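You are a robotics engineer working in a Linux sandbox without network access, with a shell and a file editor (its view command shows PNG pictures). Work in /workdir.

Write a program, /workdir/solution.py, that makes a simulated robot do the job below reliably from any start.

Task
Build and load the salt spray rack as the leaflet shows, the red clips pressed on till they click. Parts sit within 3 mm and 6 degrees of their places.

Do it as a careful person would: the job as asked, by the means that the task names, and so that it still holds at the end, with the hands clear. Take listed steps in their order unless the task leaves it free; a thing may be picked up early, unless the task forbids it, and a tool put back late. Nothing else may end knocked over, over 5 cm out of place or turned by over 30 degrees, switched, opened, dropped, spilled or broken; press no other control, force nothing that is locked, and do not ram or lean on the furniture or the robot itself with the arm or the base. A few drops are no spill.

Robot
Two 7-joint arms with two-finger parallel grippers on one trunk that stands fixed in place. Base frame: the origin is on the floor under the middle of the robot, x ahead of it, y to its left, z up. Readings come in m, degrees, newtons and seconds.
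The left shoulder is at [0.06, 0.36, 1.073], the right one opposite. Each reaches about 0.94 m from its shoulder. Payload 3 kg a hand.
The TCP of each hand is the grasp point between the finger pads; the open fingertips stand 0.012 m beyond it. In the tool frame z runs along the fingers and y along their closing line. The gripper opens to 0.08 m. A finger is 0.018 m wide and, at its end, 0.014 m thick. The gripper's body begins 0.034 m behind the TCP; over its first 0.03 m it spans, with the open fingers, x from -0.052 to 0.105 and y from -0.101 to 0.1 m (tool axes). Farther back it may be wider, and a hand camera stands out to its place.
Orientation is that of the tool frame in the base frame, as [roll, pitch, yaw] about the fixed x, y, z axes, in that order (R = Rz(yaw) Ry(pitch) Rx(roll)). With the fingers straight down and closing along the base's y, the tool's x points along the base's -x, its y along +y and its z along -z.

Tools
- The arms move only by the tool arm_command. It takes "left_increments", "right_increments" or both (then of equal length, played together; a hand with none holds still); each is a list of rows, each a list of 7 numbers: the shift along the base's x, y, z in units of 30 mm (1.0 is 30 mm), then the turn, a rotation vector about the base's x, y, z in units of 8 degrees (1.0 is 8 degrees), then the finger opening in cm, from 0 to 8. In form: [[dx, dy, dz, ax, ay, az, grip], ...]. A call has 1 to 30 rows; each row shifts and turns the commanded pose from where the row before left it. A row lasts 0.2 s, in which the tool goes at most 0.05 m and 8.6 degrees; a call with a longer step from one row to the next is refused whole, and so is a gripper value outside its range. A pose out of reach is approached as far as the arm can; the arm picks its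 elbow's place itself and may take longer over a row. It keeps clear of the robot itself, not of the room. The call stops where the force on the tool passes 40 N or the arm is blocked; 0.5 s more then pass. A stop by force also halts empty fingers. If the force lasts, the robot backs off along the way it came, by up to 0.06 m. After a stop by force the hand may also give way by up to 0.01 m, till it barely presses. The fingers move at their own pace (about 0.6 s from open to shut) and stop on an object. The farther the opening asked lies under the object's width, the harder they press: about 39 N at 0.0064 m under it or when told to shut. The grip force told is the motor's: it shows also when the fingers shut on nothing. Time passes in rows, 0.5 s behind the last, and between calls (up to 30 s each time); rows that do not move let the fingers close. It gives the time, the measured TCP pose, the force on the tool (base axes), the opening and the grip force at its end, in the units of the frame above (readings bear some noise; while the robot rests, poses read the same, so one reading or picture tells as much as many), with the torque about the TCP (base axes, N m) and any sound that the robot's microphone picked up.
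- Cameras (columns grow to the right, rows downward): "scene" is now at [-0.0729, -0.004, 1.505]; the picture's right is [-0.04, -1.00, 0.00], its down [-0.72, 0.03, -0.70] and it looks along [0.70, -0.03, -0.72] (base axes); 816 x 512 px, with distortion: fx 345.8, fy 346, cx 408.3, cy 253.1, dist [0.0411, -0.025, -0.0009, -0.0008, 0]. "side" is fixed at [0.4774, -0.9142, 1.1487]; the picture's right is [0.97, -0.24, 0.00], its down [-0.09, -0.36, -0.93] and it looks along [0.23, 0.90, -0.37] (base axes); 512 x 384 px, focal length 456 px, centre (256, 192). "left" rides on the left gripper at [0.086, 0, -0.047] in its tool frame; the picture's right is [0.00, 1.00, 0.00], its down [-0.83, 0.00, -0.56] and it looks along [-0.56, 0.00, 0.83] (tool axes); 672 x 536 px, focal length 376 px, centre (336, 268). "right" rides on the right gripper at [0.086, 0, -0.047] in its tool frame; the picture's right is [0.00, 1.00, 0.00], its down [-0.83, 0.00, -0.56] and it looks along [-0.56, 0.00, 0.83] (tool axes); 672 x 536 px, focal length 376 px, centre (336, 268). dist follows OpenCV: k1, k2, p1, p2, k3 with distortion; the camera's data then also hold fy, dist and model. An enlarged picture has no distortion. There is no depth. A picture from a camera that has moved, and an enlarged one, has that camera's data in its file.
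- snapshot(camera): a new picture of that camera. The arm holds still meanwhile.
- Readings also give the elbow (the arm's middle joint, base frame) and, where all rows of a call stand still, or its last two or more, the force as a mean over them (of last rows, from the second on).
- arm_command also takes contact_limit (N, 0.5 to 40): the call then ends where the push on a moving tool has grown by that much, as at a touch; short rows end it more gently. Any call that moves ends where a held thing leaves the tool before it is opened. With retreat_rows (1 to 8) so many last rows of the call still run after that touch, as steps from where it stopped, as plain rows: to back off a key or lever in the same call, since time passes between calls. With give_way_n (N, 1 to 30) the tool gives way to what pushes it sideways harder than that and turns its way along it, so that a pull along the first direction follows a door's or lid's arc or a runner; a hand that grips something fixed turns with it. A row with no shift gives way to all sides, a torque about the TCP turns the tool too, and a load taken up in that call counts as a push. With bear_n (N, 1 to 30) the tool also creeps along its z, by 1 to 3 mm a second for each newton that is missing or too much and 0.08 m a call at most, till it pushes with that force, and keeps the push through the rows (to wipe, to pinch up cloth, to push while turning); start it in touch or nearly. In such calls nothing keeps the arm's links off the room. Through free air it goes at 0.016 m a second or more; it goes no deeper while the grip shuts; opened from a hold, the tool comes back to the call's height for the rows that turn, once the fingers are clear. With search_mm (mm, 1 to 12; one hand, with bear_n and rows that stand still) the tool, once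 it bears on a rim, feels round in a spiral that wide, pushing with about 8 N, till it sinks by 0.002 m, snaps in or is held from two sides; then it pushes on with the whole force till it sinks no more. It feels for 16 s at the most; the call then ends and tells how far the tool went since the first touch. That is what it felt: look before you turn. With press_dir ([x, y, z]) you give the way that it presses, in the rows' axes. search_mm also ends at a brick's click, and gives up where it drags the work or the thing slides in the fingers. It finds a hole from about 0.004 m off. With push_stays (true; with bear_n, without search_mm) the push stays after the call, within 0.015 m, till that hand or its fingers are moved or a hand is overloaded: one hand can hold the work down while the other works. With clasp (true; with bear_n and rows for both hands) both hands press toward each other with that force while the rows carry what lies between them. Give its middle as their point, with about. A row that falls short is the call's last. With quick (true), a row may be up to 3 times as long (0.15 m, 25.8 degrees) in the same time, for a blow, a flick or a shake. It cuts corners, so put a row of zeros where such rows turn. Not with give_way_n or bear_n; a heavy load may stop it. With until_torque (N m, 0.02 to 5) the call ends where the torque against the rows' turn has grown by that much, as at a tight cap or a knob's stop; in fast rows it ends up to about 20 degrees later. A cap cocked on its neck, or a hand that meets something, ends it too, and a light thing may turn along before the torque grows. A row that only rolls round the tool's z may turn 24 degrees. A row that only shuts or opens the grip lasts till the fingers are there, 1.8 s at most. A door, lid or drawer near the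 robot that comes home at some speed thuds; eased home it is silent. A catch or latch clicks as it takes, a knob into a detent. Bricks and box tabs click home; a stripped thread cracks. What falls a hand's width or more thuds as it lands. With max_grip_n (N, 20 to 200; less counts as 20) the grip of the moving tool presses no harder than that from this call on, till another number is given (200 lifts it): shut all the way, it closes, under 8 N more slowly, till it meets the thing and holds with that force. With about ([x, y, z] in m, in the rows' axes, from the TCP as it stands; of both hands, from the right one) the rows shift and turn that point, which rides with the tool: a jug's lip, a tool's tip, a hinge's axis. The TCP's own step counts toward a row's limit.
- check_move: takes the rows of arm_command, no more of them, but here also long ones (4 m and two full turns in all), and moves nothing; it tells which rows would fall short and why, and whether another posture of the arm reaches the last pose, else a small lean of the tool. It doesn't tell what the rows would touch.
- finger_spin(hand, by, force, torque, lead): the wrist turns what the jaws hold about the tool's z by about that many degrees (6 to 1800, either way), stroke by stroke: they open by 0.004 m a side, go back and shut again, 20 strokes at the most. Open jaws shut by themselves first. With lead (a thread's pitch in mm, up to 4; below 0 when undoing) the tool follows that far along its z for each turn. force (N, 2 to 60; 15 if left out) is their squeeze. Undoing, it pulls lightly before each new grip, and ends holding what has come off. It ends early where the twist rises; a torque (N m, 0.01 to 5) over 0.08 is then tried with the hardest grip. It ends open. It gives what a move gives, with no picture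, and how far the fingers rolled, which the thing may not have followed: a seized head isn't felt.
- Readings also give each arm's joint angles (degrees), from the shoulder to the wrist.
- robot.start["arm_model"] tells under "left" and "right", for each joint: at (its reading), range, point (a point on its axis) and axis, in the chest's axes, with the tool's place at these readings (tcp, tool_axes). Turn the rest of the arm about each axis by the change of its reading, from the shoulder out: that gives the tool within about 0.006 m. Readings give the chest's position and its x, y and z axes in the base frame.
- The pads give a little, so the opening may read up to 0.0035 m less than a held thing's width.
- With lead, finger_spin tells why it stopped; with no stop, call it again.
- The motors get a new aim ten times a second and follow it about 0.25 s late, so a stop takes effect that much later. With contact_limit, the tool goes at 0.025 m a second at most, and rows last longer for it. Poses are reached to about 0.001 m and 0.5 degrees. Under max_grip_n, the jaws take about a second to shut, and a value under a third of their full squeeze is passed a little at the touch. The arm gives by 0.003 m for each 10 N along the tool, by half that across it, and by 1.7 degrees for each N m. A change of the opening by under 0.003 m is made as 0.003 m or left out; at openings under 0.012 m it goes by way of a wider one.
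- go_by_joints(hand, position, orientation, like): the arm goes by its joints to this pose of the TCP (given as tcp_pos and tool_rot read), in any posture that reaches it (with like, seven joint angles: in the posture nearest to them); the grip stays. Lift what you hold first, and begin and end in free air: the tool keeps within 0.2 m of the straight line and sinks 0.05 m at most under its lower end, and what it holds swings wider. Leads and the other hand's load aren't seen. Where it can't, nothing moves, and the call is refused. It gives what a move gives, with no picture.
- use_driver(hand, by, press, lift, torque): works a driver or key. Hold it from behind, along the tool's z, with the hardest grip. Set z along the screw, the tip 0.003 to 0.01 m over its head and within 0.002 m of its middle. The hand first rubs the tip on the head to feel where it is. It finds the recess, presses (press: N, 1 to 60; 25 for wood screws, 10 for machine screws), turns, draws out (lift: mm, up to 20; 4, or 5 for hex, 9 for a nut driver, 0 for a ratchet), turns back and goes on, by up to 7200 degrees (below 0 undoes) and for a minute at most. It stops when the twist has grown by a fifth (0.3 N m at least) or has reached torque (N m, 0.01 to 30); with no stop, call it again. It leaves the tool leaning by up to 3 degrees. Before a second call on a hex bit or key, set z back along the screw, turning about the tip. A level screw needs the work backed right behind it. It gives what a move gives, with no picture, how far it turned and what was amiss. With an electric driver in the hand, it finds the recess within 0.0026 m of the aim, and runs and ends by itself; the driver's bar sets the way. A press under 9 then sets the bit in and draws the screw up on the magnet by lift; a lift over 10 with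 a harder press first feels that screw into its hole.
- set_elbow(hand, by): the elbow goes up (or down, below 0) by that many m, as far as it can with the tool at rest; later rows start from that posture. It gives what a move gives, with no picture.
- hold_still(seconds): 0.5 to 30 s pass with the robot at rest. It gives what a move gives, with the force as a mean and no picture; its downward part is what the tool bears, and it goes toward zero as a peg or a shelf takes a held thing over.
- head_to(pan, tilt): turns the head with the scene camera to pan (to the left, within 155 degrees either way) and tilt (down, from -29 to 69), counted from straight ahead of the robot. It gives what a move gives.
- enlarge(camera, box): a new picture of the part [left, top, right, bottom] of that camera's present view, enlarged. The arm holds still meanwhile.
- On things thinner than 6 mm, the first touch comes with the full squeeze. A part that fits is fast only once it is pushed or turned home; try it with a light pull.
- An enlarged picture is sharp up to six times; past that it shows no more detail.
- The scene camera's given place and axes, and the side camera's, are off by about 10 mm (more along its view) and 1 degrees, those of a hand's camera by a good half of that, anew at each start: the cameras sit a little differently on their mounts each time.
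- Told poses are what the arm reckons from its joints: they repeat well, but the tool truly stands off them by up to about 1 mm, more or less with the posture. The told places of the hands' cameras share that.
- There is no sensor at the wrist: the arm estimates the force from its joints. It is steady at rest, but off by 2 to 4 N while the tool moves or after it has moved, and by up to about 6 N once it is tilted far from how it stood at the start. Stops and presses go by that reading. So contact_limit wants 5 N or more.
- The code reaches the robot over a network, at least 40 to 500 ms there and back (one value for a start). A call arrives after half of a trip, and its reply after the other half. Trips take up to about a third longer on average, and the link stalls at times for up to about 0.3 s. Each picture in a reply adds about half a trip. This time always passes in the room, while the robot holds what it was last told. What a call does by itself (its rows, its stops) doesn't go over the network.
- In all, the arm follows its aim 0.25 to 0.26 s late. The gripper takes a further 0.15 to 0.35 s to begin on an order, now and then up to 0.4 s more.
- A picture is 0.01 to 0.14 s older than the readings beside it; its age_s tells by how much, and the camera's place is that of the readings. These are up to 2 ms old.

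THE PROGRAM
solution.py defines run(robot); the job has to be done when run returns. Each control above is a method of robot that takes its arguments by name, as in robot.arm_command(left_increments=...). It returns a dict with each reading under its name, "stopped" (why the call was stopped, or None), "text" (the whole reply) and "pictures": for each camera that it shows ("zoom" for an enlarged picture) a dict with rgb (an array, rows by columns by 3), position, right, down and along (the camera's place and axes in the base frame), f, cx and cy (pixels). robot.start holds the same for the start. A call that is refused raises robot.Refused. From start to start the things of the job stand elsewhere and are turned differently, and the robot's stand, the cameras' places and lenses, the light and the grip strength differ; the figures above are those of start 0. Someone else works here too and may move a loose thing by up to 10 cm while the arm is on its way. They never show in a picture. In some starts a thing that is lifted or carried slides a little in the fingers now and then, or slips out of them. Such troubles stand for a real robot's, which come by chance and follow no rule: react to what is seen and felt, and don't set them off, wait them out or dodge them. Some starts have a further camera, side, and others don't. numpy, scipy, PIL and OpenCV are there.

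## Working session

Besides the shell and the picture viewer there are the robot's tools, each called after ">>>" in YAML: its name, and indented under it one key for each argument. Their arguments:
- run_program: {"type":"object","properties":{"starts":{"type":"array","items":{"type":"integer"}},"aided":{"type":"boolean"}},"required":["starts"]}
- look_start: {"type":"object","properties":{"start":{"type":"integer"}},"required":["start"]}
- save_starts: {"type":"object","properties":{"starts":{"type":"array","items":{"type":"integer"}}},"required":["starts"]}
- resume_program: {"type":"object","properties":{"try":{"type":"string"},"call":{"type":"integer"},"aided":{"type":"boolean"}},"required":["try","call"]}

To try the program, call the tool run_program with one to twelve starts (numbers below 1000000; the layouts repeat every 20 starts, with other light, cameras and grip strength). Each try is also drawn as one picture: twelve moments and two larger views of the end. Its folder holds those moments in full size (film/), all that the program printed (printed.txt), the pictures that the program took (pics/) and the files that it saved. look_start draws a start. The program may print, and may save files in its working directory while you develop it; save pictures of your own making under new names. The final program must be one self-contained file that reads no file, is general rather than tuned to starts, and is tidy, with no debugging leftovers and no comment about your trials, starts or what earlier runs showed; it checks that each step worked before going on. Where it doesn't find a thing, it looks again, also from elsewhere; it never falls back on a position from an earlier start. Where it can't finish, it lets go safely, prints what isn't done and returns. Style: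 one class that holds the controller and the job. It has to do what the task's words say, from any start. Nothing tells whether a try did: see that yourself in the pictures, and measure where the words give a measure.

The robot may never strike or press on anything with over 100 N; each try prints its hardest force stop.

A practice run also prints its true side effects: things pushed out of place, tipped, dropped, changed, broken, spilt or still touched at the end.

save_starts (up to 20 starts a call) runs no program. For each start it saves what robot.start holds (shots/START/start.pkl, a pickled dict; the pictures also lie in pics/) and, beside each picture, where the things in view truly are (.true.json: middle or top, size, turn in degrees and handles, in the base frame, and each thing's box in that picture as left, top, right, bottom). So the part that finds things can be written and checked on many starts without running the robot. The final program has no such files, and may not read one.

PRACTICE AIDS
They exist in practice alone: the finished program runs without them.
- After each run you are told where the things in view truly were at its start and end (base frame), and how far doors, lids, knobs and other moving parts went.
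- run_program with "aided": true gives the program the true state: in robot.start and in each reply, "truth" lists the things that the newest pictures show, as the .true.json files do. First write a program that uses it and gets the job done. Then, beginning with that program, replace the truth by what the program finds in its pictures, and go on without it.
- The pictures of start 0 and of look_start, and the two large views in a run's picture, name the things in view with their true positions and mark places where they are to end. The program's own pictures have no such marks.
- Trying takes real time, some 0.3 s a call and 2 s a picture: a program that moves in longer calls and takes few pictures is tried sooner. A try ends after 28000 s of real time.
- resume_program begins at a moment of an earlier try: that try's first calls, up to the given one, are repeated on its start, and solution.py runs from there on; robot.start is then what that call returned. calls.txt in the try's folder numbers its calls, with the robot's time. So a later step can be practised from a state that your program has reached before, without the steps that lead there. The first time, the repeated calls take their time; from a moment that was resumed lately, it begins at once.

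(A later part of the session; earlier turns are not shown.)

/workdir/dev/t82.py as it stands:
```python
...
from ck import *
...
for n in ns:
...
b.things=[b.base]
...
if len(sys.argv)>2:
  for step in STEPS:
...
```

```bash
cd /workdir && cat src/a_geom.py src/c_vision.py
```

```text
"""Builds and loads the salt spray rack as its leaflet shows.

Every part is known by its shape. The hand cameras find each part and measure its pose by fitting
the shape's edges to the pictures. A planner picks the hand and the grip that can take the part
from where it lies to its place; where no single grip can, it puts the part down in between.
"""
from contextlib import suppress
from itertools import chain, islice, product
from types import SimpleNamespace as Record

import cv2
import numpy as np
from scipy import ndimage
from scipy.optimize import linear_sum_assignment
from scipy.spatial import ConvexHull
from scipy.spatial.transform import Rotation

MM = 0.001
DEG = np.pi / 180
X, Y, Z = np.eye(3)
HANDS = ("left", "right")
RANDOM = np.random.default_rng(0)


# ---------------------------------------------------------------------------------------------
# Poses: 4 x 4 matrices, single or stacked
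# ---------------------------------------------------------------------------------------------

def pose(at=(0, 0, 0), axes=np.eye(3)):
    at, axes = np.asarray(at, float), np.asarray(axes, float)
    out = np.zeros(np.broadcast_shapes(at.shape[:-1], axes.shape[:-2]) + (4, 4))
    out[..., :3, :3], out[..., :3, 3], out[..., 3, 3] = axes, at, 1
    return out


def turn(axis, degrees):
    """The pose turned about an axis through the origin."""
    spin = np.asarray(axis) * np.asarray(degrees)[..., None] * DEG
    return pose(axes=Rotation.from_rotvec(spin.reshape(-1, 3)).as_matrix().reshape(*spin.shape, 3))


def inverse(a):
    back = np.swapaxes(a[..., :3, :3], -1, -2)
    return pose(-(back @ a[..., :3, 3:])[..., 0], back)


def carry(a, points):
    """Points of a pose's own frame, in the outer frame."""
    points = np.asarray(points, float)
    shift = a[..., :3, 3] if points.ndim == 1 else a[..., None, :3, 3]
    return points @ np.swapaxes(a[..., :3, :3], -1, -2) + shift


def nudged(a, step):
    """A pose shifted by step[:3] and turned about its origin by step[3:], in the outer axes."""
    return pose(a[:3, 3] + step[:3], (Rotation.from_rotvec(step[3:]) * Rotation.from_matrix(a[:3, :3])).as_matrix())


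def between(a, b):
    """The step that nudges pose a into pose b."""
    spin = Rotation.from_matrix(b[..., :3, :3] @ np.swapaxes(a[..., :3, :3], -1, -2)).as_rotvec()
    return np.concatenate([b[..., :3, 3] - a[..., :3, 3], spin], -1)


def norm(v):
    return np.linalg.norm(v, axis=-1)


def unit(v):
    return v / np.maximum(norm(v), 1e-12)[..., None]


# ---------------------------------------------------------------------------------------------
# Shapes: unions of convex pieces, given in mm
# ---------------------------------------------------------------------------------------------

def box(x, y, z):
    """Corners of a box; each side is a (low, high) pair, or one size about zero."""
    sides = [(-s / 2, s / 2) if np.isscalar(s) else s for s in (x, y, z)]
    return np.array(list(product(*sides)), float)


def lathe(profile, sides=32, at=(0, 0)):
    """Corners of a body turned about z from (radius, z) pairs."""
    a = np.arange(sides) * 2 * np.pi / sides
    return np.array([(at[0] + r * c, at[1] + r * s, z) for r, z in profile
                     for c, s in zip(np.cos(a), np.sin(a))])


def outline(corners, facing):
    """A closed line drawn on a face: the rim of a hole or of a label."""
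    corners = np.asarray(corners, float) * MM
    return [(a, b, facing, facing) for a, b in zip(corners, np.roll(corners, -1, 0))]


def convex_piece(corners):
    points = np.asarray(corners, float) * MM
    hull = ConvexHull(points)
    edges = []
    for i, face in enumerate(hull.simplices):
        for k, j in enumerate(hull.neighbors[i]):
            n1, n2 = hull.equations[i, :3], hull.equations[j, :3]
            if i < j and n1 @ n2 < 0.9999:
                edges.append((*points[np.delete(face, k)], n1, n2))
    planes = np.unique(hull.equations.round(7), axis=0)
    return Record(normals=planes[:, :3], offsets=planes[:, 3], edges=edges, faces=points[hull.simplices],
                  low=points.min(0), high=points.max(0))


def depth_outside(pieces, points, reach):
    """How far points lie outside some convex pieces (below zero: inside), up to reach."""
    out = np.full(len(points), reach)
    for piece in pieces:
        near = np.flatnonzero(((points > piece.low - reach) & (points < piece.high + reach)).all(1))
        out[near] = np.minimum(out[near], (points[near] @ piece.normals.T + piece.offsets).max(1))
    return out


def edge_points(lines, pieces, step):
    """Points along those lines that are not buried in some pieces, with the faces beside them."""
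    rows = []
    for a, b, n1, n2 in lines:
        count = max(1, round(norm(b - a) / (step * MM)))
        rows += [(a + (b - a) * (i + 0.5) / count, unit(b - a), n1, n2) for i in range(count)]
    at, along, n1, n2 = np.array(rows).transpose(1, 0, 2)
    bend = (n1 * n2).sum(1)
    across = unit(n1 - bend[:, None] * n2), unit(n2 - bend[:, None] * n1)
    probes = n1 - across[1], n2 - across[0], n1 + across[1], n2 + across[0]
    bare = np.all([depth_outside(pieces, at + 0.1 * MM * p, MM) > 0 for p in probes], 0)
    return Record(at=at[bare], along=along[bare], n1=n1[bare], n2=n2[bare],
                  sharp=((bend < 0.85) | (bend > 0.99995))[bare])


def shape(solids, lines=(), step=2):
    """A shape with its convex pieces, points along its edges and points on its skin."""
    pieces = [convex_piece(s) for s in solids]
    edges = edge_points([e for p in pieces for e in p.edges] + list(lines), pieces, step)
    faces = np.concatenate([p.faces for p in pieces])
    area = norm(np.cross(faces[:, 1] - faces[:, 0], faces[:, 2] - faces[:, 0])) / 2
    random = np.random.default_rng(0)
    chosen = random.choice(len(faces), 600, p=area / area.sum())
    skin = np.einsum("nk,nkd->nd", random.dirichlet((1, 1, 1), len(chosen)), faces[chosen])
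    skin = skin[depth_outside(pieces, skin, MM) > -0.01 * MM]
    corners = np.concatenate(solids) * MM
    return Record(pieces=pieces, edges=edges, skin=skin, corners=corners[ConvexHull(corners).vertices],
                  low=corners.min(0), high=corners.max(0), step=step * MM)


def assembly(things, frame):
    """Some things as one rigid shape in a frame, as far as a fit needs it."""
    pieces, edges = [], []
    for thing in things:
        where, own = inverse(frame) @ thing.pose, thing.shape.edges
        for piece in thing.shape.pieces:
            corners, normals = carry(where, piece.faces.reshape(-1, 3)), piece.normals @ where[:3, :3].T
            pieces.append(Record(normals=normals, offsets=piece.offsets - normals @ where[:3, 3],
                                 low=corners.min(0), high=corners.max(0)))
        edges.append([carry(where, own.at), *(a @ where[:3, :3].T for a in (own.along, own.n1, own.n2)), own.sharp])
    at, along, n1, n2, sharp = map(np.concatenate, zip(*edges))
    return Record(pieces=pieces, edges=Record(at=at, along=along, n1=n1, n2=n2, sharp=sharp))


def lowest(form, where):
    return carry(where, form.corners)[..., 2].min(-1)


def distance(form, a, b):
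    """How far apart two poses put a shape's corners, at the most."""
    return norm(carry(a, form.corners) - carry(b, form.corners)).max(-1)


def middle_of(thing):
    return carry(thing.pose, (thing.shape.low + thing.shape.high) / 2)


def gaps(points, things, reach):
    """How far each point stays from the nearest of some things, up to reach."""
    flat = points.reshape(-1, 3)
    out = np.full(len(flat), reach)
    for thing in things:
        ends = carry(thing.pose, thing.shape.corners)
        near = np.flatnonzero(((flat > ends.min(0) - reach) & (flat < ends.max(0) + reach)).all(1))
        if len(near):
            local = carry(inverse(thing.pose), flat[near])
            out[near] = np.minimum(out[near], depth_outside(thing.shape.pieces, local, reach))
    return out.reshape(points.shape[:-1])


def hidden(points, eye, things, grow):
    """Which points have one of the things, grown a little, between them and the eye."""
    out = np.zeros(len(points), bool)
    for thing in things:
        back = inverse(thing.pose)
        local, origin = carry(back, points), carry(back, eye)
        rays = unit(local - origin)
        for piece in thing.shape.pieces:
            middle = (piece.low + piece.high) / 2 - origin
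            radius = norm(piece.high - piece.low) / 2 + 2 * abs(grow)
            near = np.flatnonzero(~out & (middle @ middle - (rays @ middle) ** 2 < radius ** 2))
            if len(near):
                a = local[near] @ piece.normals.T + piece.offsets - grow
                b = piece.normals @ origin + piece.offsets - grow
                t = a / np.where(a == b, 1e-12, a - b)
                enter, leave = np.where(a >= b, t, 0).max(1), np.where(a < b, t, 1).min(1)
                out[near] = enter < leave
    return out


# ---------------------------------------------------------------------------------------------
# Pictures: fitting the edges of a shape
# ---------------------------------------------------------------------------------------------

def make_lens(grey):
    """What is learnt of a camera: where on the hand it is told to sit, its true pose on that mount,
    the share by which its focal length is longer than told, and the colour in which it shows grey."""
    return Record(mount=CAMERA, pose=np.eye(4), zoom=0.0, grey=grey)


def corrected(view):
    """Sets a view's camera from what is told of it and what has been learnt."""
    view.camera, view.f = view.told @ view.lens.pose @ view.sway.pose, view.told_f * (1 + view.lens.zoom)
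    return view


def make_view(picture, lens):
    """A picture with its camera's pose and the strength of its edges in every direction."""
    axes = np.array([picture["right"], picture["down"], picture["along"]]).T
    told = pose(picture["position"], Rotation.from_matrix(axes).as_matrix())
    rgb = cv2.GaussianBlur(picture["rgb"].astype(np.float32), (0, 0), 1.0)
    light = np.log(rgb + 40)
    gx, gy = (cv2.Sobel(light, cv2.CV_32F, *d, scale=1 / 8) for d in ((1, 0), (0, 1)))
    slant = np.dstack([(gx * gx - gy * gy).sum(2), 2 * (gx * gy).sum(2)])
    noise = np.sqrt(np.percentile(norm(slant[::3, ::3]), 40))
    return corrected(Record(rgb=rgb.round().astype(np.uint8), slant=slant, faint=max(0.008, 3 * noise), fingers=[],
                            told=told, told_f=picture["f"], lens=lens, sway=Record(pose=np.eye(4)),
                            centre=np.array([picture["cx"], picture["cy"]]) - 0.5, size=np.array(rgb.shape[1::-1])))


def project(view, points):
    """Pixels and depths of points."""
    local = (points - view.camera[:3, 3]) @ view.camera[:3, :3]
    depth = np.maximum(local[..., 2], 0.01)
    return local[..., :2] / depth[..., None] * view.f + view.centre, depth


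def in_frame(view, pixels, border=3):
    return ((pixels > border) & (pixels < view.size - 1 - border)).all(-1)


def sample(image, pixels):
    """Values of an image at a two-dimensional array of pixels; zero outside."""
    return cv2.remap(image, pixels.astype(np.float32), None, cv2.INTER_LINEAR)


def pick(image, pixels):
    """Values of an image at any array of pixels; zero outside."""
    flat = pixels.reshape(-1, 2)
    values = sample(image, np.resize(flat, (len(flat) // 2000 + 1, 2000, 2)))
    return values.reshape(-1, *image.shape[2:])[:len(flat)].reshape(pixels.shape[:-1] + image.shape[2:])


def seen_edges(view, form, where, others=()):
    """The points on the edges of a shape that a view shows, with their normals in the picture."""
    edges, eye = form.edges, view.camera[:3, 3]
    sight = unit(carry(inverse(where), eye) - edges.at)
    c1, c2 = (sight * edges.n1).sum(1), (sight * edges.n2).sum(1)
    rim = c1 * c2 < 0
    keep = np.flatnonzero((rim | edges.sharp & (np.maximum(c1, c2) > 0.15))
                          & (np.abs((sight * edges.along).sum(1)) < 0.95))
    points = carry(where, edges.at[keep])
    show = in_frame(view, project(view, points)[0])
    show &= ~hidden(points, eye, [Record(shape=form, pose=where)], -0.03 * MM)
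    show &= ~hidden(points, eye, others, 0.3 * MM) & ~hidden(points, eye, view.fingers, 1.2 * MM)
    keep, points = keep[show], points[show]
    pixels, depth = project(view, points)
    along = unit(project(view, points + 0.1 * MM * edges.along[keep] @ where[:3, :3].T)[0] - pixels)
    return Record(at=edges.at[keep], pixels=pixels, normal=along[:, ::-1] * (1, -1),
                  scale=view.f / depth, rim=rim[keep])


def find_edges(view, seen, reach):
    """For each point, the strongest edges across it within reach: offsets in pixels, and trust."""
    span = int(np.clip(reach * seen.scale.mean(), 4, 90))
    steps = np.arange(-span, span + 1)
    nx, ny = seen.normal.T[:, :, None]
    line = seen.pixels[:, None] + steps[:, None] * seen.normal[:, None]
    side = (seen.normal[:, ::-1] * (1, -1))[:, None]
    slant = np.mean([sample(view.slant, line + k * side) for k in (-2, 0, 2)], 0)
    power = np.sqrt(np.maximum(slant[..., 0] * (nx * nx - ny * ny) + slant[..., 1] * 2 * nx * ny, 0))
    before, here, after = power[:, :-2], power[:, 1:-1], power[:, 2:]
    peaks = np.where((here >= before) & (here > after) & (here > view.faint), here, 0)
    best = np.argsort(-peaks, 1)[:, :5]
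    before, here, after, peaks = (np.take_along_axis(a, best, 1) for a in (before, here, after, peaks))
    offsets = steps[1:-1][best] + (after - before) / np.maximum(4 * here - 2 * before - 2 * after, 1e-9)
    return np.where(peaks > 0, offsets, 1e3), peaks / (peaks + 4 * view.faint)


def edge_terms(view, seen, found, where, blur):
    """Residuals of a shape's edge points, their weights, and how they follow a shift of the points."""
    offsets, trust = found
    points = carry(where, seen.at)
    pixels, depth = project(view, points)
    misses = offsets - ((pixels - seen.pixels) * seen.normal).sum(1)[:, None]
    sigma = np.maximum(blur * seen.scale, 0.8)
    votes = trust * np.exp(-0.5 * (misses / sigma[:, None]) ** 2)
    best = votes.argmax(1)[:, None]
    miss, vote = (np.take_along_axis(a, best, 1)[:, 0] for a in (misses, votes))
    pull = np.c_[seen.normal * view.f, -((pixels - view.centre) * seen.normal).sum(1)] / depth[:, None]
    return points, miss, vote / (votes.sum(1) + 0.15) / sigma ** 2, pull @ view.camera[:3, :3].T


def errors(shift, spin):
    """Expected errors in mm and degrees, as a slack for a fit."""
    return np.r_[np.multiply(shift, MM), np.multiply(spin, DEG)]


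def fit(views, form, start, reach, others=(), slack=None, about=None):
    """The pose near start at which a shape's edges best meet those of the views.

    slack holds the expected errors of start, as a shift and a turn in the frame about, or in its
    own. Returns the pose and the share of the visible edges that the pictures confirm."""
    slack = np.repeat([2 * reach, 0.3], 3) if slack is None else np.asarray(slack)
    about, lever = start if about is None else about, np.eye(6)
    lever[:3, 3:] = np.cross(np.eye(3), start[:3, 3] - about[:3, 3])
    hold = np.kron(np.eye(2), about[:3, :3].T) @ lever / slack[:, None]
    where = start
    while True:
        looks = [(v, seen_edges(v, form, where, others)) for v in views]
        looks = [(v, s, find_edges(v, s, reach)) for v, s in looks if len(s.at) > 5]
        if not looks:
            return start, 0.0
        for blur in reach * np.array([0.6, 0.5, 0.4, 0.3, 0.25]):
            matrix, vector = hold.T @ hold, hold.T @ hold @ between(where, start)
            for view, seen, found in looks:
                points, miss, weight, pull = edge_terms(view, seen, found, where, blur)
                slope = np.c_[pull, np.cross(points - where[:3, 3], pull)]
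                weight = weight * min(1, 40 / len(weight))
                matrix += slope.T @ (slope * weight[:, None])
                vector += slope.T @ (miss * weight)
            where = nudged(where, np.linalg.solve(matrix, vector))
        if reach < 1.5 * MM:
            return where, support(views, form, where, others)
        reach *= 0.55


def tally(views, form, where, others):
    """How many of a shape's visible edge points have an edge of the picture right beside them, of how many."""
    hits, count = 0, 0
    for view in views:
        seen = seen_edges(view, form, where, others)
        if len(seen.at) > 5:
            offsets, _ = find_edges(view, seen, 1.5 * MM)
            weight = np.where(seen.rim, 1, 0.4)
            hits += weight @ (np.abs(offsets).min(1) < np.maximum(0.7 * MM * seen.scale, 1.2))
            count += weight.sum()
    return hits, count


def support(views, form, where, others=()):
    """The share of a shape's visible edges that the pictures confirm."""
    hits, count = tally(views, form, where, others)
    return hits / (count + 10)


def merit(views, form, where, others):
    """How much of the pictures a pose explains. Of two well supported poses, the one that hides
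    edges which are there to be seen has less."""
    hits, count = tally(views, form, where, others)
    return hits - 0.4 * count


def adjust(views, things, reaches, pad_views=()):
    """Moves some level things, the cameras on their mounts and each single view a little, and tunes the
    focal lengths, till the things' edges meet those of the views and the pads' edges those of the pad views."""
    pads = Record(shape=OPEN_PADS, pose=np.eye(4))
    pairs = [(v, t, [o for o in things if o is not t]) for v, t in product(views, things)
             if norm(v.told[:3, 3] - t.pose[:3, 3]) < 0.6] + [(v, pads, []) for v in pad_views]
    unknowns = {id(t): (t, t.pose, (0.05, 0.05, 0.7 * MM, 1e-4, 1e-4, 0.3)) for t in things}
    for view in views:
        unknowns[id(view.lens)] = view.lens, np.eye(4), np.repeat([10 * MM, 0.7 * DEG], 3)
        unknowns[id(view.sway)] = view.sway, np.eye(4), np.repeat([0.6 * MM, 0.1 * DEG], 3)
    slots = {key: 6 * i + np.arange(6) for i, key in enumerate(unknowns)}
    lenses = {id(view.lens): view.lens for view in views}
    zoom_slots = {key: 6 * len(slots) + i for i, key in enumerate(lenses)}
    hold = np.concatenate([*(slack for _, _, slack in unknowns.values()), [0.01] * len(lenses)]) ** -2
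    for reach in np.array(reaches) * MM:
        looks = [(v, t, seen_edges(v, t.shape, t.pose, others)) for v, t, others in pairs]
        looks = [(v, t, s, find_edges(v, s, reach)) for v, t, s in looks if len(s.at) > 5]
        for blur in reach * np.array([0.6, 0.45, 0.35, 0.25]):
            matrix = np.diag(hold)
            vector = hold * np.concatenate([*(between(u.pose, start) for u, start, _ in unknowns.values()),
                                            [-lens.zoom for lens in lenses.values()]])
            for view, thing, seen, found in looks:
                leeway, axes = min(blur / 4, 0.5 * MM) if thing is pads else blur, view.told[:3, :3]
                points, miss, weight, pull = edge_terms(view, seen, found, thing.pose, leeway)
                by_thing = np.c_[pull, np.cross(points - thing.pose[:3, 3], pull)]
                by_camera = -np.c_[pull @ axes, np.cross(points - view.camera[:3, 3], pull) @ axes]
                movers = (thing, by_thing), (view.lens, by_camera), (view.sway, by_camera)
                moved = [(u, s) for u, s in movers if id(u) in slots]
                columns = np.hstack([*(slots[id(u)] for u, _ in moved), zoom_slots[id(view.lens)]])
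                slope = np.column_stack([*(s for _, s in moved), ((seen.pixels - view.centre) * seen.normal).sum(1)])
                weight = weight * min(1, 40 / len(weight))
                matrix[np.ix_(columns, columns)] += slope.T @ (slope * weight[:, None])
                vector[columns] += slope.T @ (miss * weight)
            steps = np.linalg.solve(matrix, vector)
            for key, (unknown, _, _) in unknowns.items():
                unknown.pose = nudged(unknown.pose, steps[slots[key]])
            for key, lens in lenses.items():
                lens.zoom += steps[zoom_slots[key]]
            for view in [*views, *pad_views]:
                corrected(view)


def told_mount(views):
    """Where on the hand a camera is told to sit. It takes views with the hand turned differently,
    since the readings of the hand's place are off by a steady shift."""
    slopes = np.concatenate([np.c_[view.reading[:3, :3], np.eye(3)] for view in views])
    misses = np.concatenate([(view.told @ inverse(CAMERA) - view.reading)[:3, 3] for view in views])
    shift = np.linalg.solve(slopes.T @ slopes + np.diag(np.repeat([0.005, 0.15], 3)), slopes.T @ misses)[:3]
    return pose(shift) @ CAMERA if norm(shift) > MM else CAMERA


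def pad_view(views):
    """What one camera's views with the fingers wide open have in common, in the tool's frame.
    Shifts the camera on its mount to where the pads fit it best."""
    lens = views[0].lens
    view = Record(**{**vars(views[0]), "slant": np.median([v.slant for v in views], 0), "fingers": [],
                     "told": lens.mount, "camera": lens.mount, "sway": Record(pose=np.eye(4))})
    seen = seen_edges(view, OPEN_PADS, np.eye(4))
    shifts, scores = np.mgrid[-16:16:0.4, -16:16:0.4, -32:32:0.8].reshape(3, -1).T * MM, []
    nx, ny = seen.normal[::2].T
    for some in np.array_split(shifts @ CAMERA[:3, :3].T, 80):
        slant = pick(view.slant, project(view, seen.at[::2] - some[:, None])[0])
        power = np.sqrt(np.maximum(slant[..., 0] * (nx * nx - ny * ny) + slant[..., 1] * 2 * nx * ny, 0))
        scores.append((power / (power + 0.05)).mean(1))
    lens.pose = pose(shifts[np.concatenate(scores).argmax()])
    for each in [view, *views]:
        corrected(each)
    return view
```

```bash
cd /workdir && cat src/d_arm.py src/e_relief.py src/z_run.py; cat dev/t81.py dev/t82.py; cat dev/ed.py; ls dev | tr '\n' ' '
```

```text
# ---------------------------------------------------------------------------------------------
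# The arms' joints
# ---------------------------------------------------------------------------------------------

def make_arm(model, chest):
    axes = unit(np.array(model["axis"]) @ chest[:3, :3].T)
    tool = chest @ pose(model["tcp"], Rotation.from_matrix(np.array(model["tool_axes"]).T).as_matrix())
    low, high = np.array(model["range"]).T * DEG
    return Record(axes=axes, points=carry(chest, model["point"]), tool=tool, low=low, high=high,
                  at=np.array(model["at"]) * DEG, twist_sign=-np.sign(axes[6] @ tool[:3, 2]))


def forward(arm, joints):
    """Tool poses, and the points and axes of the joints, for a stack of joint angles."""
    spin, shift = np.tile(np.eye(3), (len(joints), 1, 1)), np.zeros((len(joints), 3))
    points, axes = [], []
    for axis, point, angle in zip(arm.axes, arm.points, (joints - arm.at).T[:, :, None, None]):
        points.append(spin @ point + shift)
        axes.append(spin @ axis)
        k = np.cross(np.eye(3), axis)
        spin = spin @ (np.eye(3) + np.sin(angle) * k + (1 - np.cos(angle)) * (k @ k))
        shift = points[-1] - spin @ point
    return pose(shift, spin) @ arm.tool, np.stack(points, 1), np.stack(axes, 1)


def solve_arm(arm, tools):
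    """Joint angles with the elbow up for a stack of tool poses, and how strained each posture is
    (infinite where the pose is out of reach)."""
    easy = np.array([0, 25, 0, 100, 0, 55, 0]) * DEG
    care = np.array([0, 0, 0.5, 0, 0.15, 0, 0])
    middle = (arm.low[6] + arm.high[6]) / 2
    joints = np.tile(easy, (len(tools), 1))
    joints[:, 6] = arm.twist_sign * lean_and_twist(tools)[1]
    low = np.r_[arm.low[:3], 27 * DEG, arm.low[4:6], -99]
    high = np.r_[arm.high[:6], 99]
    for i in range(16):
        now, points, axes = forward(arm, joints)
        error = between(now, tools) * [1, 1, 1, 0.3, 0.3, 0.3]
        slope = np.concatenate([np.cross(axes, now[:, None, :3, 3] - points), 0.3 * axes], 2)
        drift = care * (easy - joints) * (i < 11)
        square = np.swapaxes(slope, 1, 2) @ slope + np.eye(6) * (0.002 if i < 5 else 0.0001)
        rest = error - np.einsum("nj,njk->nk", drift, slope)
        step = drift + (slope @ np.linalg.solve(square, rest[..., None]))[..., 0]
        joints = np.clip(joints + step / np.maximum(1, np.abs(step).max(1) / 0.5)[:, None], low, high)
    joints[:, 6] = (joints[:, 6] - middle + np.pi) % (2 * np.pi) + middle - np.pi
    room = np.minimum(joints - arm.low, arm.high - joints) / DEG
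    elbow, wrist = joints[:, 3] / DEG, joints[:, 5] / DEG
    strain = (np.maximum(0, 30 - room.min(1)) / 15) ** 2 + (np.maximum(0, 60 - elbow) / 15) ** 2 \
        + (np.maximum(0, wrist - 110) / 20) ** 2 + (joints[:, 2] / DEG / 40) ** 2 + (joints[:, 4] / DEG / 70) ** 2
    return joints, np.where((norm(error) < MM) & (room.min(1) > 6) & (elbow > 33) & (wrist < 150), strain, np.inf)


def lean_and_twist(tools):
    """A tool's orientation as a turn about the vertical, followed by a lean from straight down."""
    fingers = tools[..., :3, 2]
    lean = unit(np.cross(-Z, fingers)) * np.arccos(np.clip(-fingers[..., 2:], -1, 1))
    level = Rotation.from_rotvec(-lean).as_matrix() @ tools[..., :3, :3]
    return lean, np.arctan2(-level[..., 1, 0], -level[..., 0, 0])


def tool_pose(at, lean, twist):
    return pose(at, Rotation.from_rotvec(lean).as_matrix()) @ turn(Z, twist / DEG) @ DOWN


# ---------------------------------------------------------------------------------------------
# Room to move: the bench as a map of heights, in cells of 1 mm
# ---------------------------------------------------------------------------------------------

MAP_CORNER, MAP_SIZE = np.array([0.3, -0.8]), np.array([1000, 1600])


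def height_map(things, bench):
    heights = np.full(MAP_SIZE, bench, np.float32)
    for thing in things:
        for piece in thing.shape.pieces:
            ends = (carry(thing.pose, piece.faces.reshape(-1, 3))[:, :2] - MAP_CORNER) / MM
            low, high = np.clip([ends.min(0), ends.max(0) + 2], 0, MAP_SIZE).astype(int)
            x, y = np.ix_(*(MAP_CORNER[k] + np.arange(low[k], high[k]) * MM for k in (0, 1)))
            normals = piece.normals @ thing.pose[:3, :3].T
            top, bottom = np.inf, -np.inf
            for (a, b, c), offset in zip(normals, piece.offsets - normals @ thing.pose[:3, 3]):
                z = -(a * x + b * y + offset) / (c if abs(c) > 1e-6 else 1e-6)
                top, bottom = (np.minimum(top, z), bottom) if c >= -1e-6 else (top, np.maximum(bottom, z))
            patch = heights[low[0]:high[0], low[1]:high[1]]
            np.maximum(patch, np.where(top >= bottom, top, bench), out=patch, casting="unsafe")
    return heights


def widened(heights, mm):
    """The map with everything on it grown sideways."""
    corner = round(mm * 0.29)
    square, diamond = 2 * (mm - 2 * corner) + 1, cv2.getStructuringElement(cv2.MORPH_CROSS, (3, 3))
    heights = cv2.dilate(heights, np.ones((square, square), np.uint8))
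    return cv2.dilate(heights, diamond, iterations=2 * corner) if corner else heights


def ground(heights, points):
    cells = np.clip(np.rint((points[..., :2] - MAP_CORNER) / MM).astype(int), 0, MAP_SIZE - 1)
    return heights[cells[..., 0], cells[..., 1]]


def headroom(heights, points):
    """How far each set of points could sink before it meets something."""
    return (points[..., 2] - ground(heights, points)).min(-1)


def sparse(points, spacing):
    """One of the points from each cube of a grid."""
    return points[np.unique(np.rint(points / spacing), axis=0, return_index=True)[1]]


FINGER_POINTS = np.r_[box(18, (0, 14.5), (12, -6)) * MM, sparse(FINGER.edges.at, 6 * MM)]
PALM_POINTS = np.r_[PALM.corners, sparse(np.r_[PALM.edges.at, PALM.skin], 22 * MM)]
JOINT_POINTS = lathe([(60, 0), (48, -36), (25, -55)], 10) * MM


def finger_points(openings):
    points = FINGER_POINTS + np.multiply.outer(openings, Y / 2)[..., None, :]
    return np.concatenate([points, points * (1, -1, 1)], -2)


def wrist_points(arm, joints):
    """Points on the underside of the wrist and of the forearm next to it."""
    points = forward(arm, joints)[1]
    middles = np.stack([points[:, 5], 0.75 * points[:, 5] + 0.25 * points[:, 3]], 1)
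    return (middles[:, :, None] + JOINT_POINTS).reshape(len(joints), 2 * len(JOINT_POINTS), 3)


def run(robot):
    builder = RackBuilder(robot)
    try:
        builder.build()
    except Exception as trouble:
        builder.troubles.append(f"{type(trouble).__name__}: {trouble}")
    builder.finish()
    builder.report()
from ck import *
run=rundir('051_start222'); vs=[getview(run,n)[0] for n in (93,95,97)]
b=fromck('051_start222',97)
for t in b.of_kind(CHEEKS):
    meant=b.base.pose@t.seat; old=t.pose
    print('before',np.round(between(meant,old)[:3]*1000,1))
    ok=b.measure_seated(t,t.seat,vs); print(ok,np.round(between(meant,t.pose)[:3]*1000,1),np.round(between(meant,t.pose)[3:]/DEG,1),support(vs,CHEEK,t.pose,b.others(t)),is_in_place(CHEEKS,t.pose,meant))
    w,s=fit(vs,CHEEK,t.pose,2*MM,b.others(t)); print(np.round(between(meant,w)[:3]*1000,1),np.round(between(meant,w)[3:]/DEG,1),s)
import resource,sys
import numpy,cv2; rss('numpy cv2')
from ck import *
rss('import')
r=sys.argv[1]; run=rundir(r); n0=min(int(os.path.basename(f)[2:-4]) for f in glob.glob(run+'/ck*.pkl'))
ns=sorted(n for n in (int(os.path.basename(f)[1:-4]) for f in glob.glob(run+'/v*.pkl')) if n<=n0)[:16]
b=fromck(r,n0); ref=list(b.things); views=[]
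for n in ns:
    v,d,_,_=getview(run,n); del v.raw; v.lens=b.lenses[d['hand']]; corrected(v); views.append(v)
rss('views %d'%len(views)); t0=time.time()
b.things=[b.base]
for k in BOARDS: b.find_fixture(k,views)
rss('boards'); adjust(views,b.things,(5,3,2,1.3,1)); rss('adjust')
for k in CLUTTER: b.find_fixture(k,views)
rss('clutter'); b.find_parts(PARTS,views); rss('parts')
print('missing',[k.name for k in KINDS.values() if b.missing(k)],'%.0fs'%(time.time()-t0))
print([round(min(norm(middle_of(t)-middle_of(u)) for u in b.of_kind(t.kind))*1000,1) if b.of_kind(t.kind) else None for t in ref])
if len(sys.argv)>2:
  for step in STEPS:
    m=b.next_move(b.open_seats(step)); rss(step[0][0].name)
def edit(p,*pairs):
    p='/workdir/'+p; s=open(p).read()
    for old,new in pairs:
        assert s.count(old)==1,(p,old,s.count(old)); s=s.replace(old,new)
    open(p,'w').write(s)
def between_(p,a,b):
    s=open('/workdir/'+p).read(); i=s.index(a); return s[i:s.index(b,i)]
ba.py bt.py build.py ck.py cr.py ed.py ev.py ld.py lg.sh lib0.py lint.py log.txt m1.py m2.py m3.py m4.py m5.py m6.py m7.py m8.py mont.py off.py ov.py ov2.py ov3.py ov4.py p1.py p2.py rs.py s.sh sm.py stage1.py t1.py t10.py t11.py t12.py t13.py t14.py t15.py t16.py t17.py t18.py t19.py t2.py t20.py t21.py t22.py t23.py t24.py t25.py t26.py t27.py t28.py t29.py t3.py t30.py t31.py t32.py t33.py t34.py t35.py t36.py t37.py t38.py t39.py t4.py t40.py t41.py t42.py t43.py t44.py t45.py t46.py t47.py t48.py t49.py t5.py t50.py t51.py t52.py t53.py t54.py t55.py t56.py t57.py t58.py t59.py t6.py t60.py t61.py t62.py t63.py t64.py t65.py t66.py t67.py t68.py t69.py t7.py t70.py t71.py t72.py t73.py t74.py t75.py t76.py t77.py t78.py t79.py t8.py t80.py t81.py t82.py t9.py tail_dev.py tail_survey.py tr.py util.py v1.py v2.py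 w.sh 
```

```bash
cd /workdir/dev && ./w.sh 051_start222 30 110 | cut -c1-220 | head -90; cat ck.py | head -60; cat ../src/b_shapes.py | sed -n 1,60p
```

```text
  #30 63s r n=13  pos [0.7791, -0.0548, 0.9755] F [-0.7, -0.6, -0.7] op 0.08 gf 0.0 |   
  #31 look r off [-0.2  0.9  0.2] [0.1 0.1 0.1]
  #32 69s r n=10  pos [0.7043, -0.212, 0.9891] F [0.3, 1.3, -2.5] op 0.08 gf 0.1 |   
  #33 look r off [-0.3  1.5 -0.1] [-0.   0.   0.1]
  #34 72s r n=10  pos [0.8066, -0.2978, 1.0254] F [-1.3, 0.4, -0.2] op 0.08 gf 0.1 |   
  #35 look r off [-0.2  0.9  0.1] [ 0.  -0.   0.1]
  #36 76s r n=18  pos [0.7778, -0.4942, 1.0036] F [-0.7, 0.3, -0.8] op 0.08 gf 0.1 |   
  #37 look r off [-0.7  0.9  0. ] [0.1 0.1 0.1]
  #38 80s r n=15  pos [0.6249, -0.3777, 1.0019] F [0.4, -1.5, -0.6] op 0.08 gf 0.0 |   
  #39 look r off [-0.   1.1 -0.1] [0.1 0.  0.1]
survey done, missing []
zoom [np.float64(-0.05), np.float64(0.1)] [790.  -49.3 739.3] [0.  0.  0.1]
CHECKPOINT 39
TAKE right cheek cost 6.0 lean 30 give 0 lift 0.0 open 16 at [0.667 0.24  0.803]
  #40 87s r n=29  pos [0.6685, 0.2385, 0.8585] F [-0.2, -1.3, 0.0] op 0.0164 gf 0.0 |   
  #41 88s r n=3  pos [0.6676, 0.2383, 0.8536] F [0.3, 0.9, -0.2] op 0.0164 gf 0.1 |   
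  #42 look r off [-0.5  0.9 -0. ] [0.  0.1 0.1]
   confirm cheek share 0.91 moved [ 0.2 -0.3  0.2] [-0.4 -0.   0. ]
  #43 93s r n=13 cl7 pos [0.6679, 0.2387, 0.8035] F [0.7, 2.0, 0.8] op 0.0164 gf 0.0 |   
  #44 94s r n=1 {'max_grip_n': 200} pos [0.6679, 0.2386, 0.8038] F [0.9, 1.7, 1.1] op 0.008 gf 47.4 |   
  #45 98s r n=11  pos [0.6673, 0.2386, 0.8531] F [0.7, -1.6, -0.8] op 0.008 gf 46.9 |   
  #46 look r off [-0.3  0.9  0.2] [ 0.1 -0.   0.1]
   held cheek share 0.82 moved [ -1.6   0.2 -13.2] [-0.1  4.2 -0.1]
PUT  seat cost 1.2 lean 34 give 0 lift 0.0 open 16 at [ 0.786 -0.134  0.82 ]
  #47 103s r n=17  pos [0.7865, -0.1349, 0.8766] F [0.0, 0.9, -0.6] op 0.008 gf 47.2 |   
  #48 105s r n=5  pos [0.7859, -0.1358, 0.8492] F [0.0, 0.5, -0.9] op 0.008 gf 47.1 |   
  #49 look r off [-0.2  0.9  0.1] [-0.   0.1  0.1]
   held cheek share 0.84 moved [-0.   0.2 -0.3] [ 0.4  0.3 -0.1]
   base base share 0.88 moved [-0.6  0.2  0.3] [ 0. -0. -0.]
  #50 107s r n=6  pos [0.7863, -0.1354, 0.8413] F [-0.7, -0.5, -1.5] op 0.008 gf 46.8 |   
  #51 110s r n=10 cl10 pos [0.7849, -0.1345, 0.8336] F [-0.4, -0.7, -0.8] op 0.008 gf 47.6 | stopped in row 7: contact; 
   inserted short 13.4 miss [  0.5  -0.7 -13.4] [-0.   0.5 -0.2]
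  #52 112s r n=7 cl10 pos [0.7856, -0.1349, 0.8267] F [-5.0, -1.1, 5.6] op 0.008 gf 47.2 |   
   inserted short 6.5 miss [-0.7  0.4 -6.5] [-0.   0.4 -0.2]
  #53 113s r n=2  pos [0.7859, -0.1353, 0.827] F [-1.9, 0.0, 2.9] op 0.008 gf 47.3 |   
  #54 115s r n=1  pos [0.7851, -0.135, 0.8245] F [-0.9, 0.8, -2.1] op 0.016 gf 0.0 |   
  #55 117s r n=5  pos [0.7852, -0.135, 0.8654] F [-1.0, -0.2, -2.6] op 0.016 gf 0.0 |   
  #56 look r off [-0.5  1.   0.2] [ 0.  -0.   0.1]
   base base share 0.90 moved [-0.   0.1  0.1] [ 0.1 -0.   0. ]
   sits cheek share 0.81 moved [0.1 0.1 3.8] [-0.2  0.1  0.8]
CHECKPOINT 56
TAKE left cheek cost 0.7 lean 20 give 0 lift 0.0 open 16 at [0.697 0.306 0.809]
  #57 124s r n=30  pos [0.4927, -0.3909, 1.04] F [1.3, 0.3, -0.2] op 0.016 gf 0.0 |   
  #58 127s r n=8  pos [0.4203, -0.4507, 1.0722] F [-0.1, -2.0, 0.0] op 0.016 gf 0.1 |   
  #59 129s go_by l n=0  pos [0.6305, 0.36, 1.0125] F [0.2, 1.0, 1.1] op 0.08 gf 0.1 |   
  #60 134s l n=21  pos [0.6965, 0.3049, 0.8616] F [0.4, 0.4, 0.7] op 0.0162 gf 0.0 |   
  #61 136s l n=3  pos [0.6976, 0.3055, 0.8536] F [1.0, -0.1, 1.1] op 0.0162 gf 0.2 |   
  #62 look l off [-0.3 -0.6  0.2] [ 0.  -0.   0.1]
   confirm cheek share 0.93 moved [ 0.  -1.4 -0.1] [-0.3 -0.2  0.2]
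  #63 139s l n=12 cl7 pos [0.6983, 0.3049, 0.8083] F [0.1, 0.4, 0.6] op 0.0162 gf 0.1 |   
  #64 140s l n=1 {'max_grip_n': 200} pos [0.6982, 0.3049, 0.8082] F [0.1, 0.3, 0.6] op 0.008 gf 46.6 |   
  #65 143s l n=11  pos [0.6977, 0.3053, 0.8582] F [1.2, 0.1, 0.8] op 0.008 gf 47.3 |   
  #66 look l off [-0.2 -0.8  0.4] [ 0.1 -0.   0.1]
   held cheek share 0.95 moved [0.2 0.  0. ] [-0.1 -0.2 -0.1]
PUT  seat cost 0.4 lean 20 give 0 lift 0.0 open 16 at [0.816 0.036 0.814]
  #67 151s l n=30  pos [0.8162, 0.0378, 0.8703] F [1.5, 2.7, -0.8] op 0.008 gf 46.9 |   
  #68 152s l n=1  pos [0.8161, 0.036, 0.8702] F [1.4, 2.5, -0.5] op 0.008 gf 47.2 |   
  #69 154s l n=5  pos [0.8153, 0.0363, 0.8429] F [0.5, 2.6, -1.2] op 0.008 gf 47.4 |   
  #70 look l off [-0.3  0.   0.3] [0. 0. 0.]
   held cheek share 0.94 moved [ 0.3 -0.  -0.1] [-0.2 -0.2 -0. ]
   base base share 0.84 moved [ 0.2 -0.6  0. ] [-0.   0.  -0.1]
  #71 156s l n=6  pos [0.8167, 0.0355, 0.8346] F [-0.3, 1.7, -1.0] op 0.008 gf 47.3 |   
  #72 159s l n=10 cl10 pos [0.8162, 0.0358, 0.8144] F [2.4, 0.7, 0.7] op 0.008 gf 46.6 |   
   inserted short 0.7 miss [-0.1 -0.6 -0.7] [0.1 0.1 0.1]
  #73 160s l n=1  pos [0.8162, 0.0358, 0.8143] F [0.0, 1.3, 0.7] op 0.016 gf 0.1 |   
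  #74 162s l n=5  pos [0.8157, 0.0354, 0.8583] F [1.2, 0.5, -1.0] op 0.016 gf 0.0 |   
  #75 look l off [-0.1 -0.3  0.5] [ 0.  -0.   0.1]
   base base share 0.83 moved [ 0.1 -0.1  0. ] [-0. -0. -0.]
   sits cheek share 0.92 moved [0.8 0.5 0.1] [0.1 0.  0. ]
CHECKPOINT 75
TAKE left bar cost 2.6 lean 20 give 0 lift 0.0 open 34 at [0.807 0.281 0.774]
  #76 172s l n=19  pos [0.8074, 0.2822, 0.8236] F [-0.7, 1.1, 0.4] op 0.034 gf 0.1 |   
  #77 173s l n=4  pos [0.8074, 0.2817, 0.8038] F [-0.8, 1.4, 0.2] op 0.034 gf 0.1 |   
  #78 look l off [-0.3 -0.3  0.3] [0.1 0.  0.1]
   confirm bar share 0.96 moved [ 0.2 -0.9  0.6] [-0.   0.2 -0.1]
  #79 176s l n=8 cl7 pos [0.808, 0.2801, 0.7735] F [-1.0, 1.0, -0.3] op 0.034 gf 0.0 |   
  #80 178s l n=1 {'max_grip_n': 200} pos [0.808, 0.2801, 0.7736] F [-0.9, 1.3, -0.3] op 0.0252 gf 46.5 |   
  #81 181s l n=11  pos [0.808, 0.2803, 0.823] F [0.4, 1.1, -0.4] op 0.0252 gf 47.3 |   
  #82 look l off [-0.2 -0.6  0.3] [-0.  -0.   0.1]
   held bar share 0.93 moved [-0.  -0.4  0.2] [ 0.  -0.4 -0.2]
PUT  seat cost 1.7 lean 20 give 0 lift 0.0 open 34 at [ 0.792 -0.024  0.832]
  #83 185s l n=14  pos [0.7923, -0.0235, 0.8678] F [0.1, 1.8, -0.6] op 0.0252 gf 47.1 |   
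  #84 187s l n=3  pos [0.7923, -0.023, 0.8556] F [0.3, 0.6, 0.1] op 0.0252 gf 47.0 |   
  #85 look l off [-0.3 -0.5  0.4] [-0.   0.   0.1]
   held bar share 0.92 moved [ 0.1 -0.1 -0. ] [-0.  -0.   0.1]
   base base share 0.69 moved [-0.3 -0.2 -0.4] [ 0.  -0.1  0. ]
   host cheek share 0.08 moved [0.5 0.1 0. ] [-0.   0.1  0. ]
   host cheek share 0.89 moved [-0.2 -0.1  0.1] [-0.1  0.2 -0.2]
  #86 189s l n=6  pos [0.7917, -0.0241, 0.8485] F [0.0, 0.7, 0.2] op 0.0252 gf 46.8 |   
  #87 191s l n=8 cl10 pos [0.7922, -0.0237, 0.8352] F [-2.2, 1.4, 6.2] op 0.0252 gf 46.9 |   
from p1 import *
from ov import rundir, KINDS, getview
SEATS=[s for step in STEPS for _,s in step]
def fromck(r,n=None):
    run=rundir(r); n=n or max(int(os.path.basename(f)[2:-4]) for f in glob.glob(run+'/ck*.pkl'))
    d=pickle.load(open(f'{run}/ck{n}.pkl','rb')); b=RackBuilder(Fake(d['start0']))
    b.things=[Record(kind=KINDS[k],shape=KINDS[k].shape,pose=p,seat=None if i is None else SEATS[i]) for k,p,i in d['things']]; b.base=b.things[0]; b.bench=d['bench']
    b.lenses={h:Record(**{'zoom':0.0,'mount':CAMERA,**l}) for h,l in d['lenses'].items()}; b.search=lambda kind:None
    return b
def why(b,t,hand,top=5):
    k=t.kind; room=b.room(t); arm=b.arms[hand]
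    tools,costs=ways(k,k.grips,k.gives,t.pose[2,:3])
    lean=np.arccos(np.clip(-(t.pose@tools)[...,2,2],-1,1))/DEG
    tw,gi,gr=np.nonzero(lean<68); T=tools[tw,gi,gr]; s0=' %s %s at %s up %s: lean ok %d'%(hand,k.name,np.round(t.pose[:3,3],3),np.round(t.pose[2,:3],2),len(T))
    if not len(T): print(s0); return
    j,s=solve_arm(arm,t.pose@T); ok=np.isfinite(s); s0+=' reach ok %d'%ok.sum()
    tw,gi,gr,T,s,j=tw[ok],gi[ok],gr[ok],T[ok],s[ok],j[ok]
    op=least_openings(k.shape,t.pose[:3,:3],T,k.grips.widths[gr]); ok=np.isfinite(op); print(s0,' own ok',ok.sum())
    tw,gi,gr,T,s,op,j=tw[ok],gi[ok],gr[ok],T[ok],s[ok],op[ok],j[ok]
    if not len(T): return
    nd,_=lift_needed(room,t.pose@T,op); spare=headroom(room.wide, wrist_points(arm, j))
    for i in np.argsort(nd)[:top]: print('  need %.1f op %.0f give %s grip at %s lean %.0f strain %.1f spare %.0f'%(nd[i]*1000,op[i]*1000,k.gives[gi[i]],np.round((T[i]@PAD)[:3,3]*1000),lean[tw[i],gi[i],gr[i]],s[i],spare[i]*1000))
    o=rate_taking(arm,room,t); print('  finite',np.isfinite(o.cost).sum(),len(o.cost),np.round(np.sort(o.cost)[:5],1))
def near(b,name,xy): return min([t for t in b.things if t.kind.name==name],key=lambda t:norm(t.pose[:2,3]-xy))
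def topmap(b,scale=0.9):
    H=height_map(b.things,b.bench)-b.bench; c=np.rint((b.base.pose[:2,3]-MAP_CORNER)/MM).astype(int)
    im=cv2.applyColorMap(np.clip(np.sqrt(H/0.1)*255,0,255).astype(np.uint8),cv2.COLORMAP_TURBO)[c[0]-260:c[0]+300,max(0,c[1]-680):c[1]+680][::-1,::-1]
    return cv2.resize(im,None,fx=scale,fy=scale)


# ---------------------------------------------------------------------------------------------
# The things of the job. Each part's origin is its lowest point on its axis when it is in place.
# ---------------------------------------------------------------------------------------------

def socket(length, width, depth, wall, lead, where):
    """The four walls of a slot that runs along x; their tops slope down to both sides."""
    section = [(0, -8), (0, depth), (lead, depth + lead), (wall - lead, depth + lead), (wall, depth), (wall, -8)]
    walls = []
    for s in (-1, 1):
        walls.append([(e * (length / 2 + wall), s * (width / 2 + d), z) for d, z in section for e in (-1, 1)])
        walls.append([(s * (length / 2 + d), e * (width / 2 + lead), z) for d, z in section for e in (-1, 1)])
    return [carry(where, np.array(w) * MM) / MM for w in walls]


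def flat_rectangle(x, y, z):
    return [(x[0], y[0], z), (x[1], y[0], z), (x[1], y[1], z), (x[0], y[1], z)]


def at_mm(x, y, z):
    return pose(np.array([x, y, z]) * MM)


PLATE = 14
CHEEK_SEATS = [at_mm(28, y, PLATE) for y in (85, -85)]
PANEL_SLOT = at_mm(-70, -55, PLATE) @ turn(Y, 20) @ at_mm(0, 0, 4)
PANEL_SEAT = PANEL_SLOT @ at_mm(-0.15, 0, 0) @ turn(Y, 1.5)
COLLECTOR_SEAT = at_mm(-60, 70, PLATE)
NOTCH, HOLE_PITCH = 26, 50

BASE = shape([box(180, 230, (0, PLATE)), lathe([(20.5, PLATE), (20.5, PLATE + 15)], at=(-60, 70))]
             + [w for seat in CHEEK_SEATS for w in socket(90.8, 8.8, 15, 7.2, 2, seat)]
             + socket(50.8, 2.6, 15, 4.6, 1.3, PANEL_SLOT @ turn(Z, 90)),
             outline(lathe([(16.5, PLATE + 15)], at=(-60, 70)), Z)
             + [line for y in (-50, 0, 50)
                for line in outline(flat_rectangle((-32, -20), (y - 20, y + 20), PLATE + 1), Z)], step=4)

FRAME_BOARD = shape([box(260, 220, (0, 8))]
                    + [box((-117, -13), (y - 11, y + 11), (8, 21)) for y in (20, 85)]
                    + [box((x - 5, x + 5), (-100, -30), (8, 22)) for x in (-100, -40)]
                    + [box((22, 126), (y - 5, y + 5), (8, 18)) for y in (-55, 55)], step=4)

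HOLDERS = [(x, y) for x in (-95, -35) for y in (-70, 0, 70)] + [(90, 0)]
PANEL_HOLDER = np.r_[box((28, 42), (-100, -36), (8, 24)), box((30, 40), (-98, -38), (26, 26))]
SPECIMEN_BOARD = shape([box(260, 220, (0, 8)), PANEL_HOLDER]
                       + [lathe([(14, 8), (14, 32)], 20, at) for at in HOLDERS],
                       [line for at in HOLDERS for line in outline(lathe([(6.2, 32)], 12, at), Z)], step=4)


def upright_slab(section, thickness):
    return np.array([(x, y, z) for x, z in section for y in (-thickness / 2, thickness / 2)])


CHEEK = shape([box(90, 8, (0, 63)),
               upright_slab([(-17.5, 0), (17.5, 0), (17.5, 73), (15.5, 75), (-15.5, 75), (-17.5, 73)], 8)]
              + [upright_slab([(34.5 * s, 0), (45 * s, 0), (45 * s, 75), (36.5 * s, 75), (34.5 * s, 73)], 8)
                 for s in (-1, 1)])

BAR = shape([box(26, 160, (0, 12)), box(16, 200, (0, 12)), box(26, (90, 100), (0, 12)), box(26, (-100, -90), (0, 12))],
```

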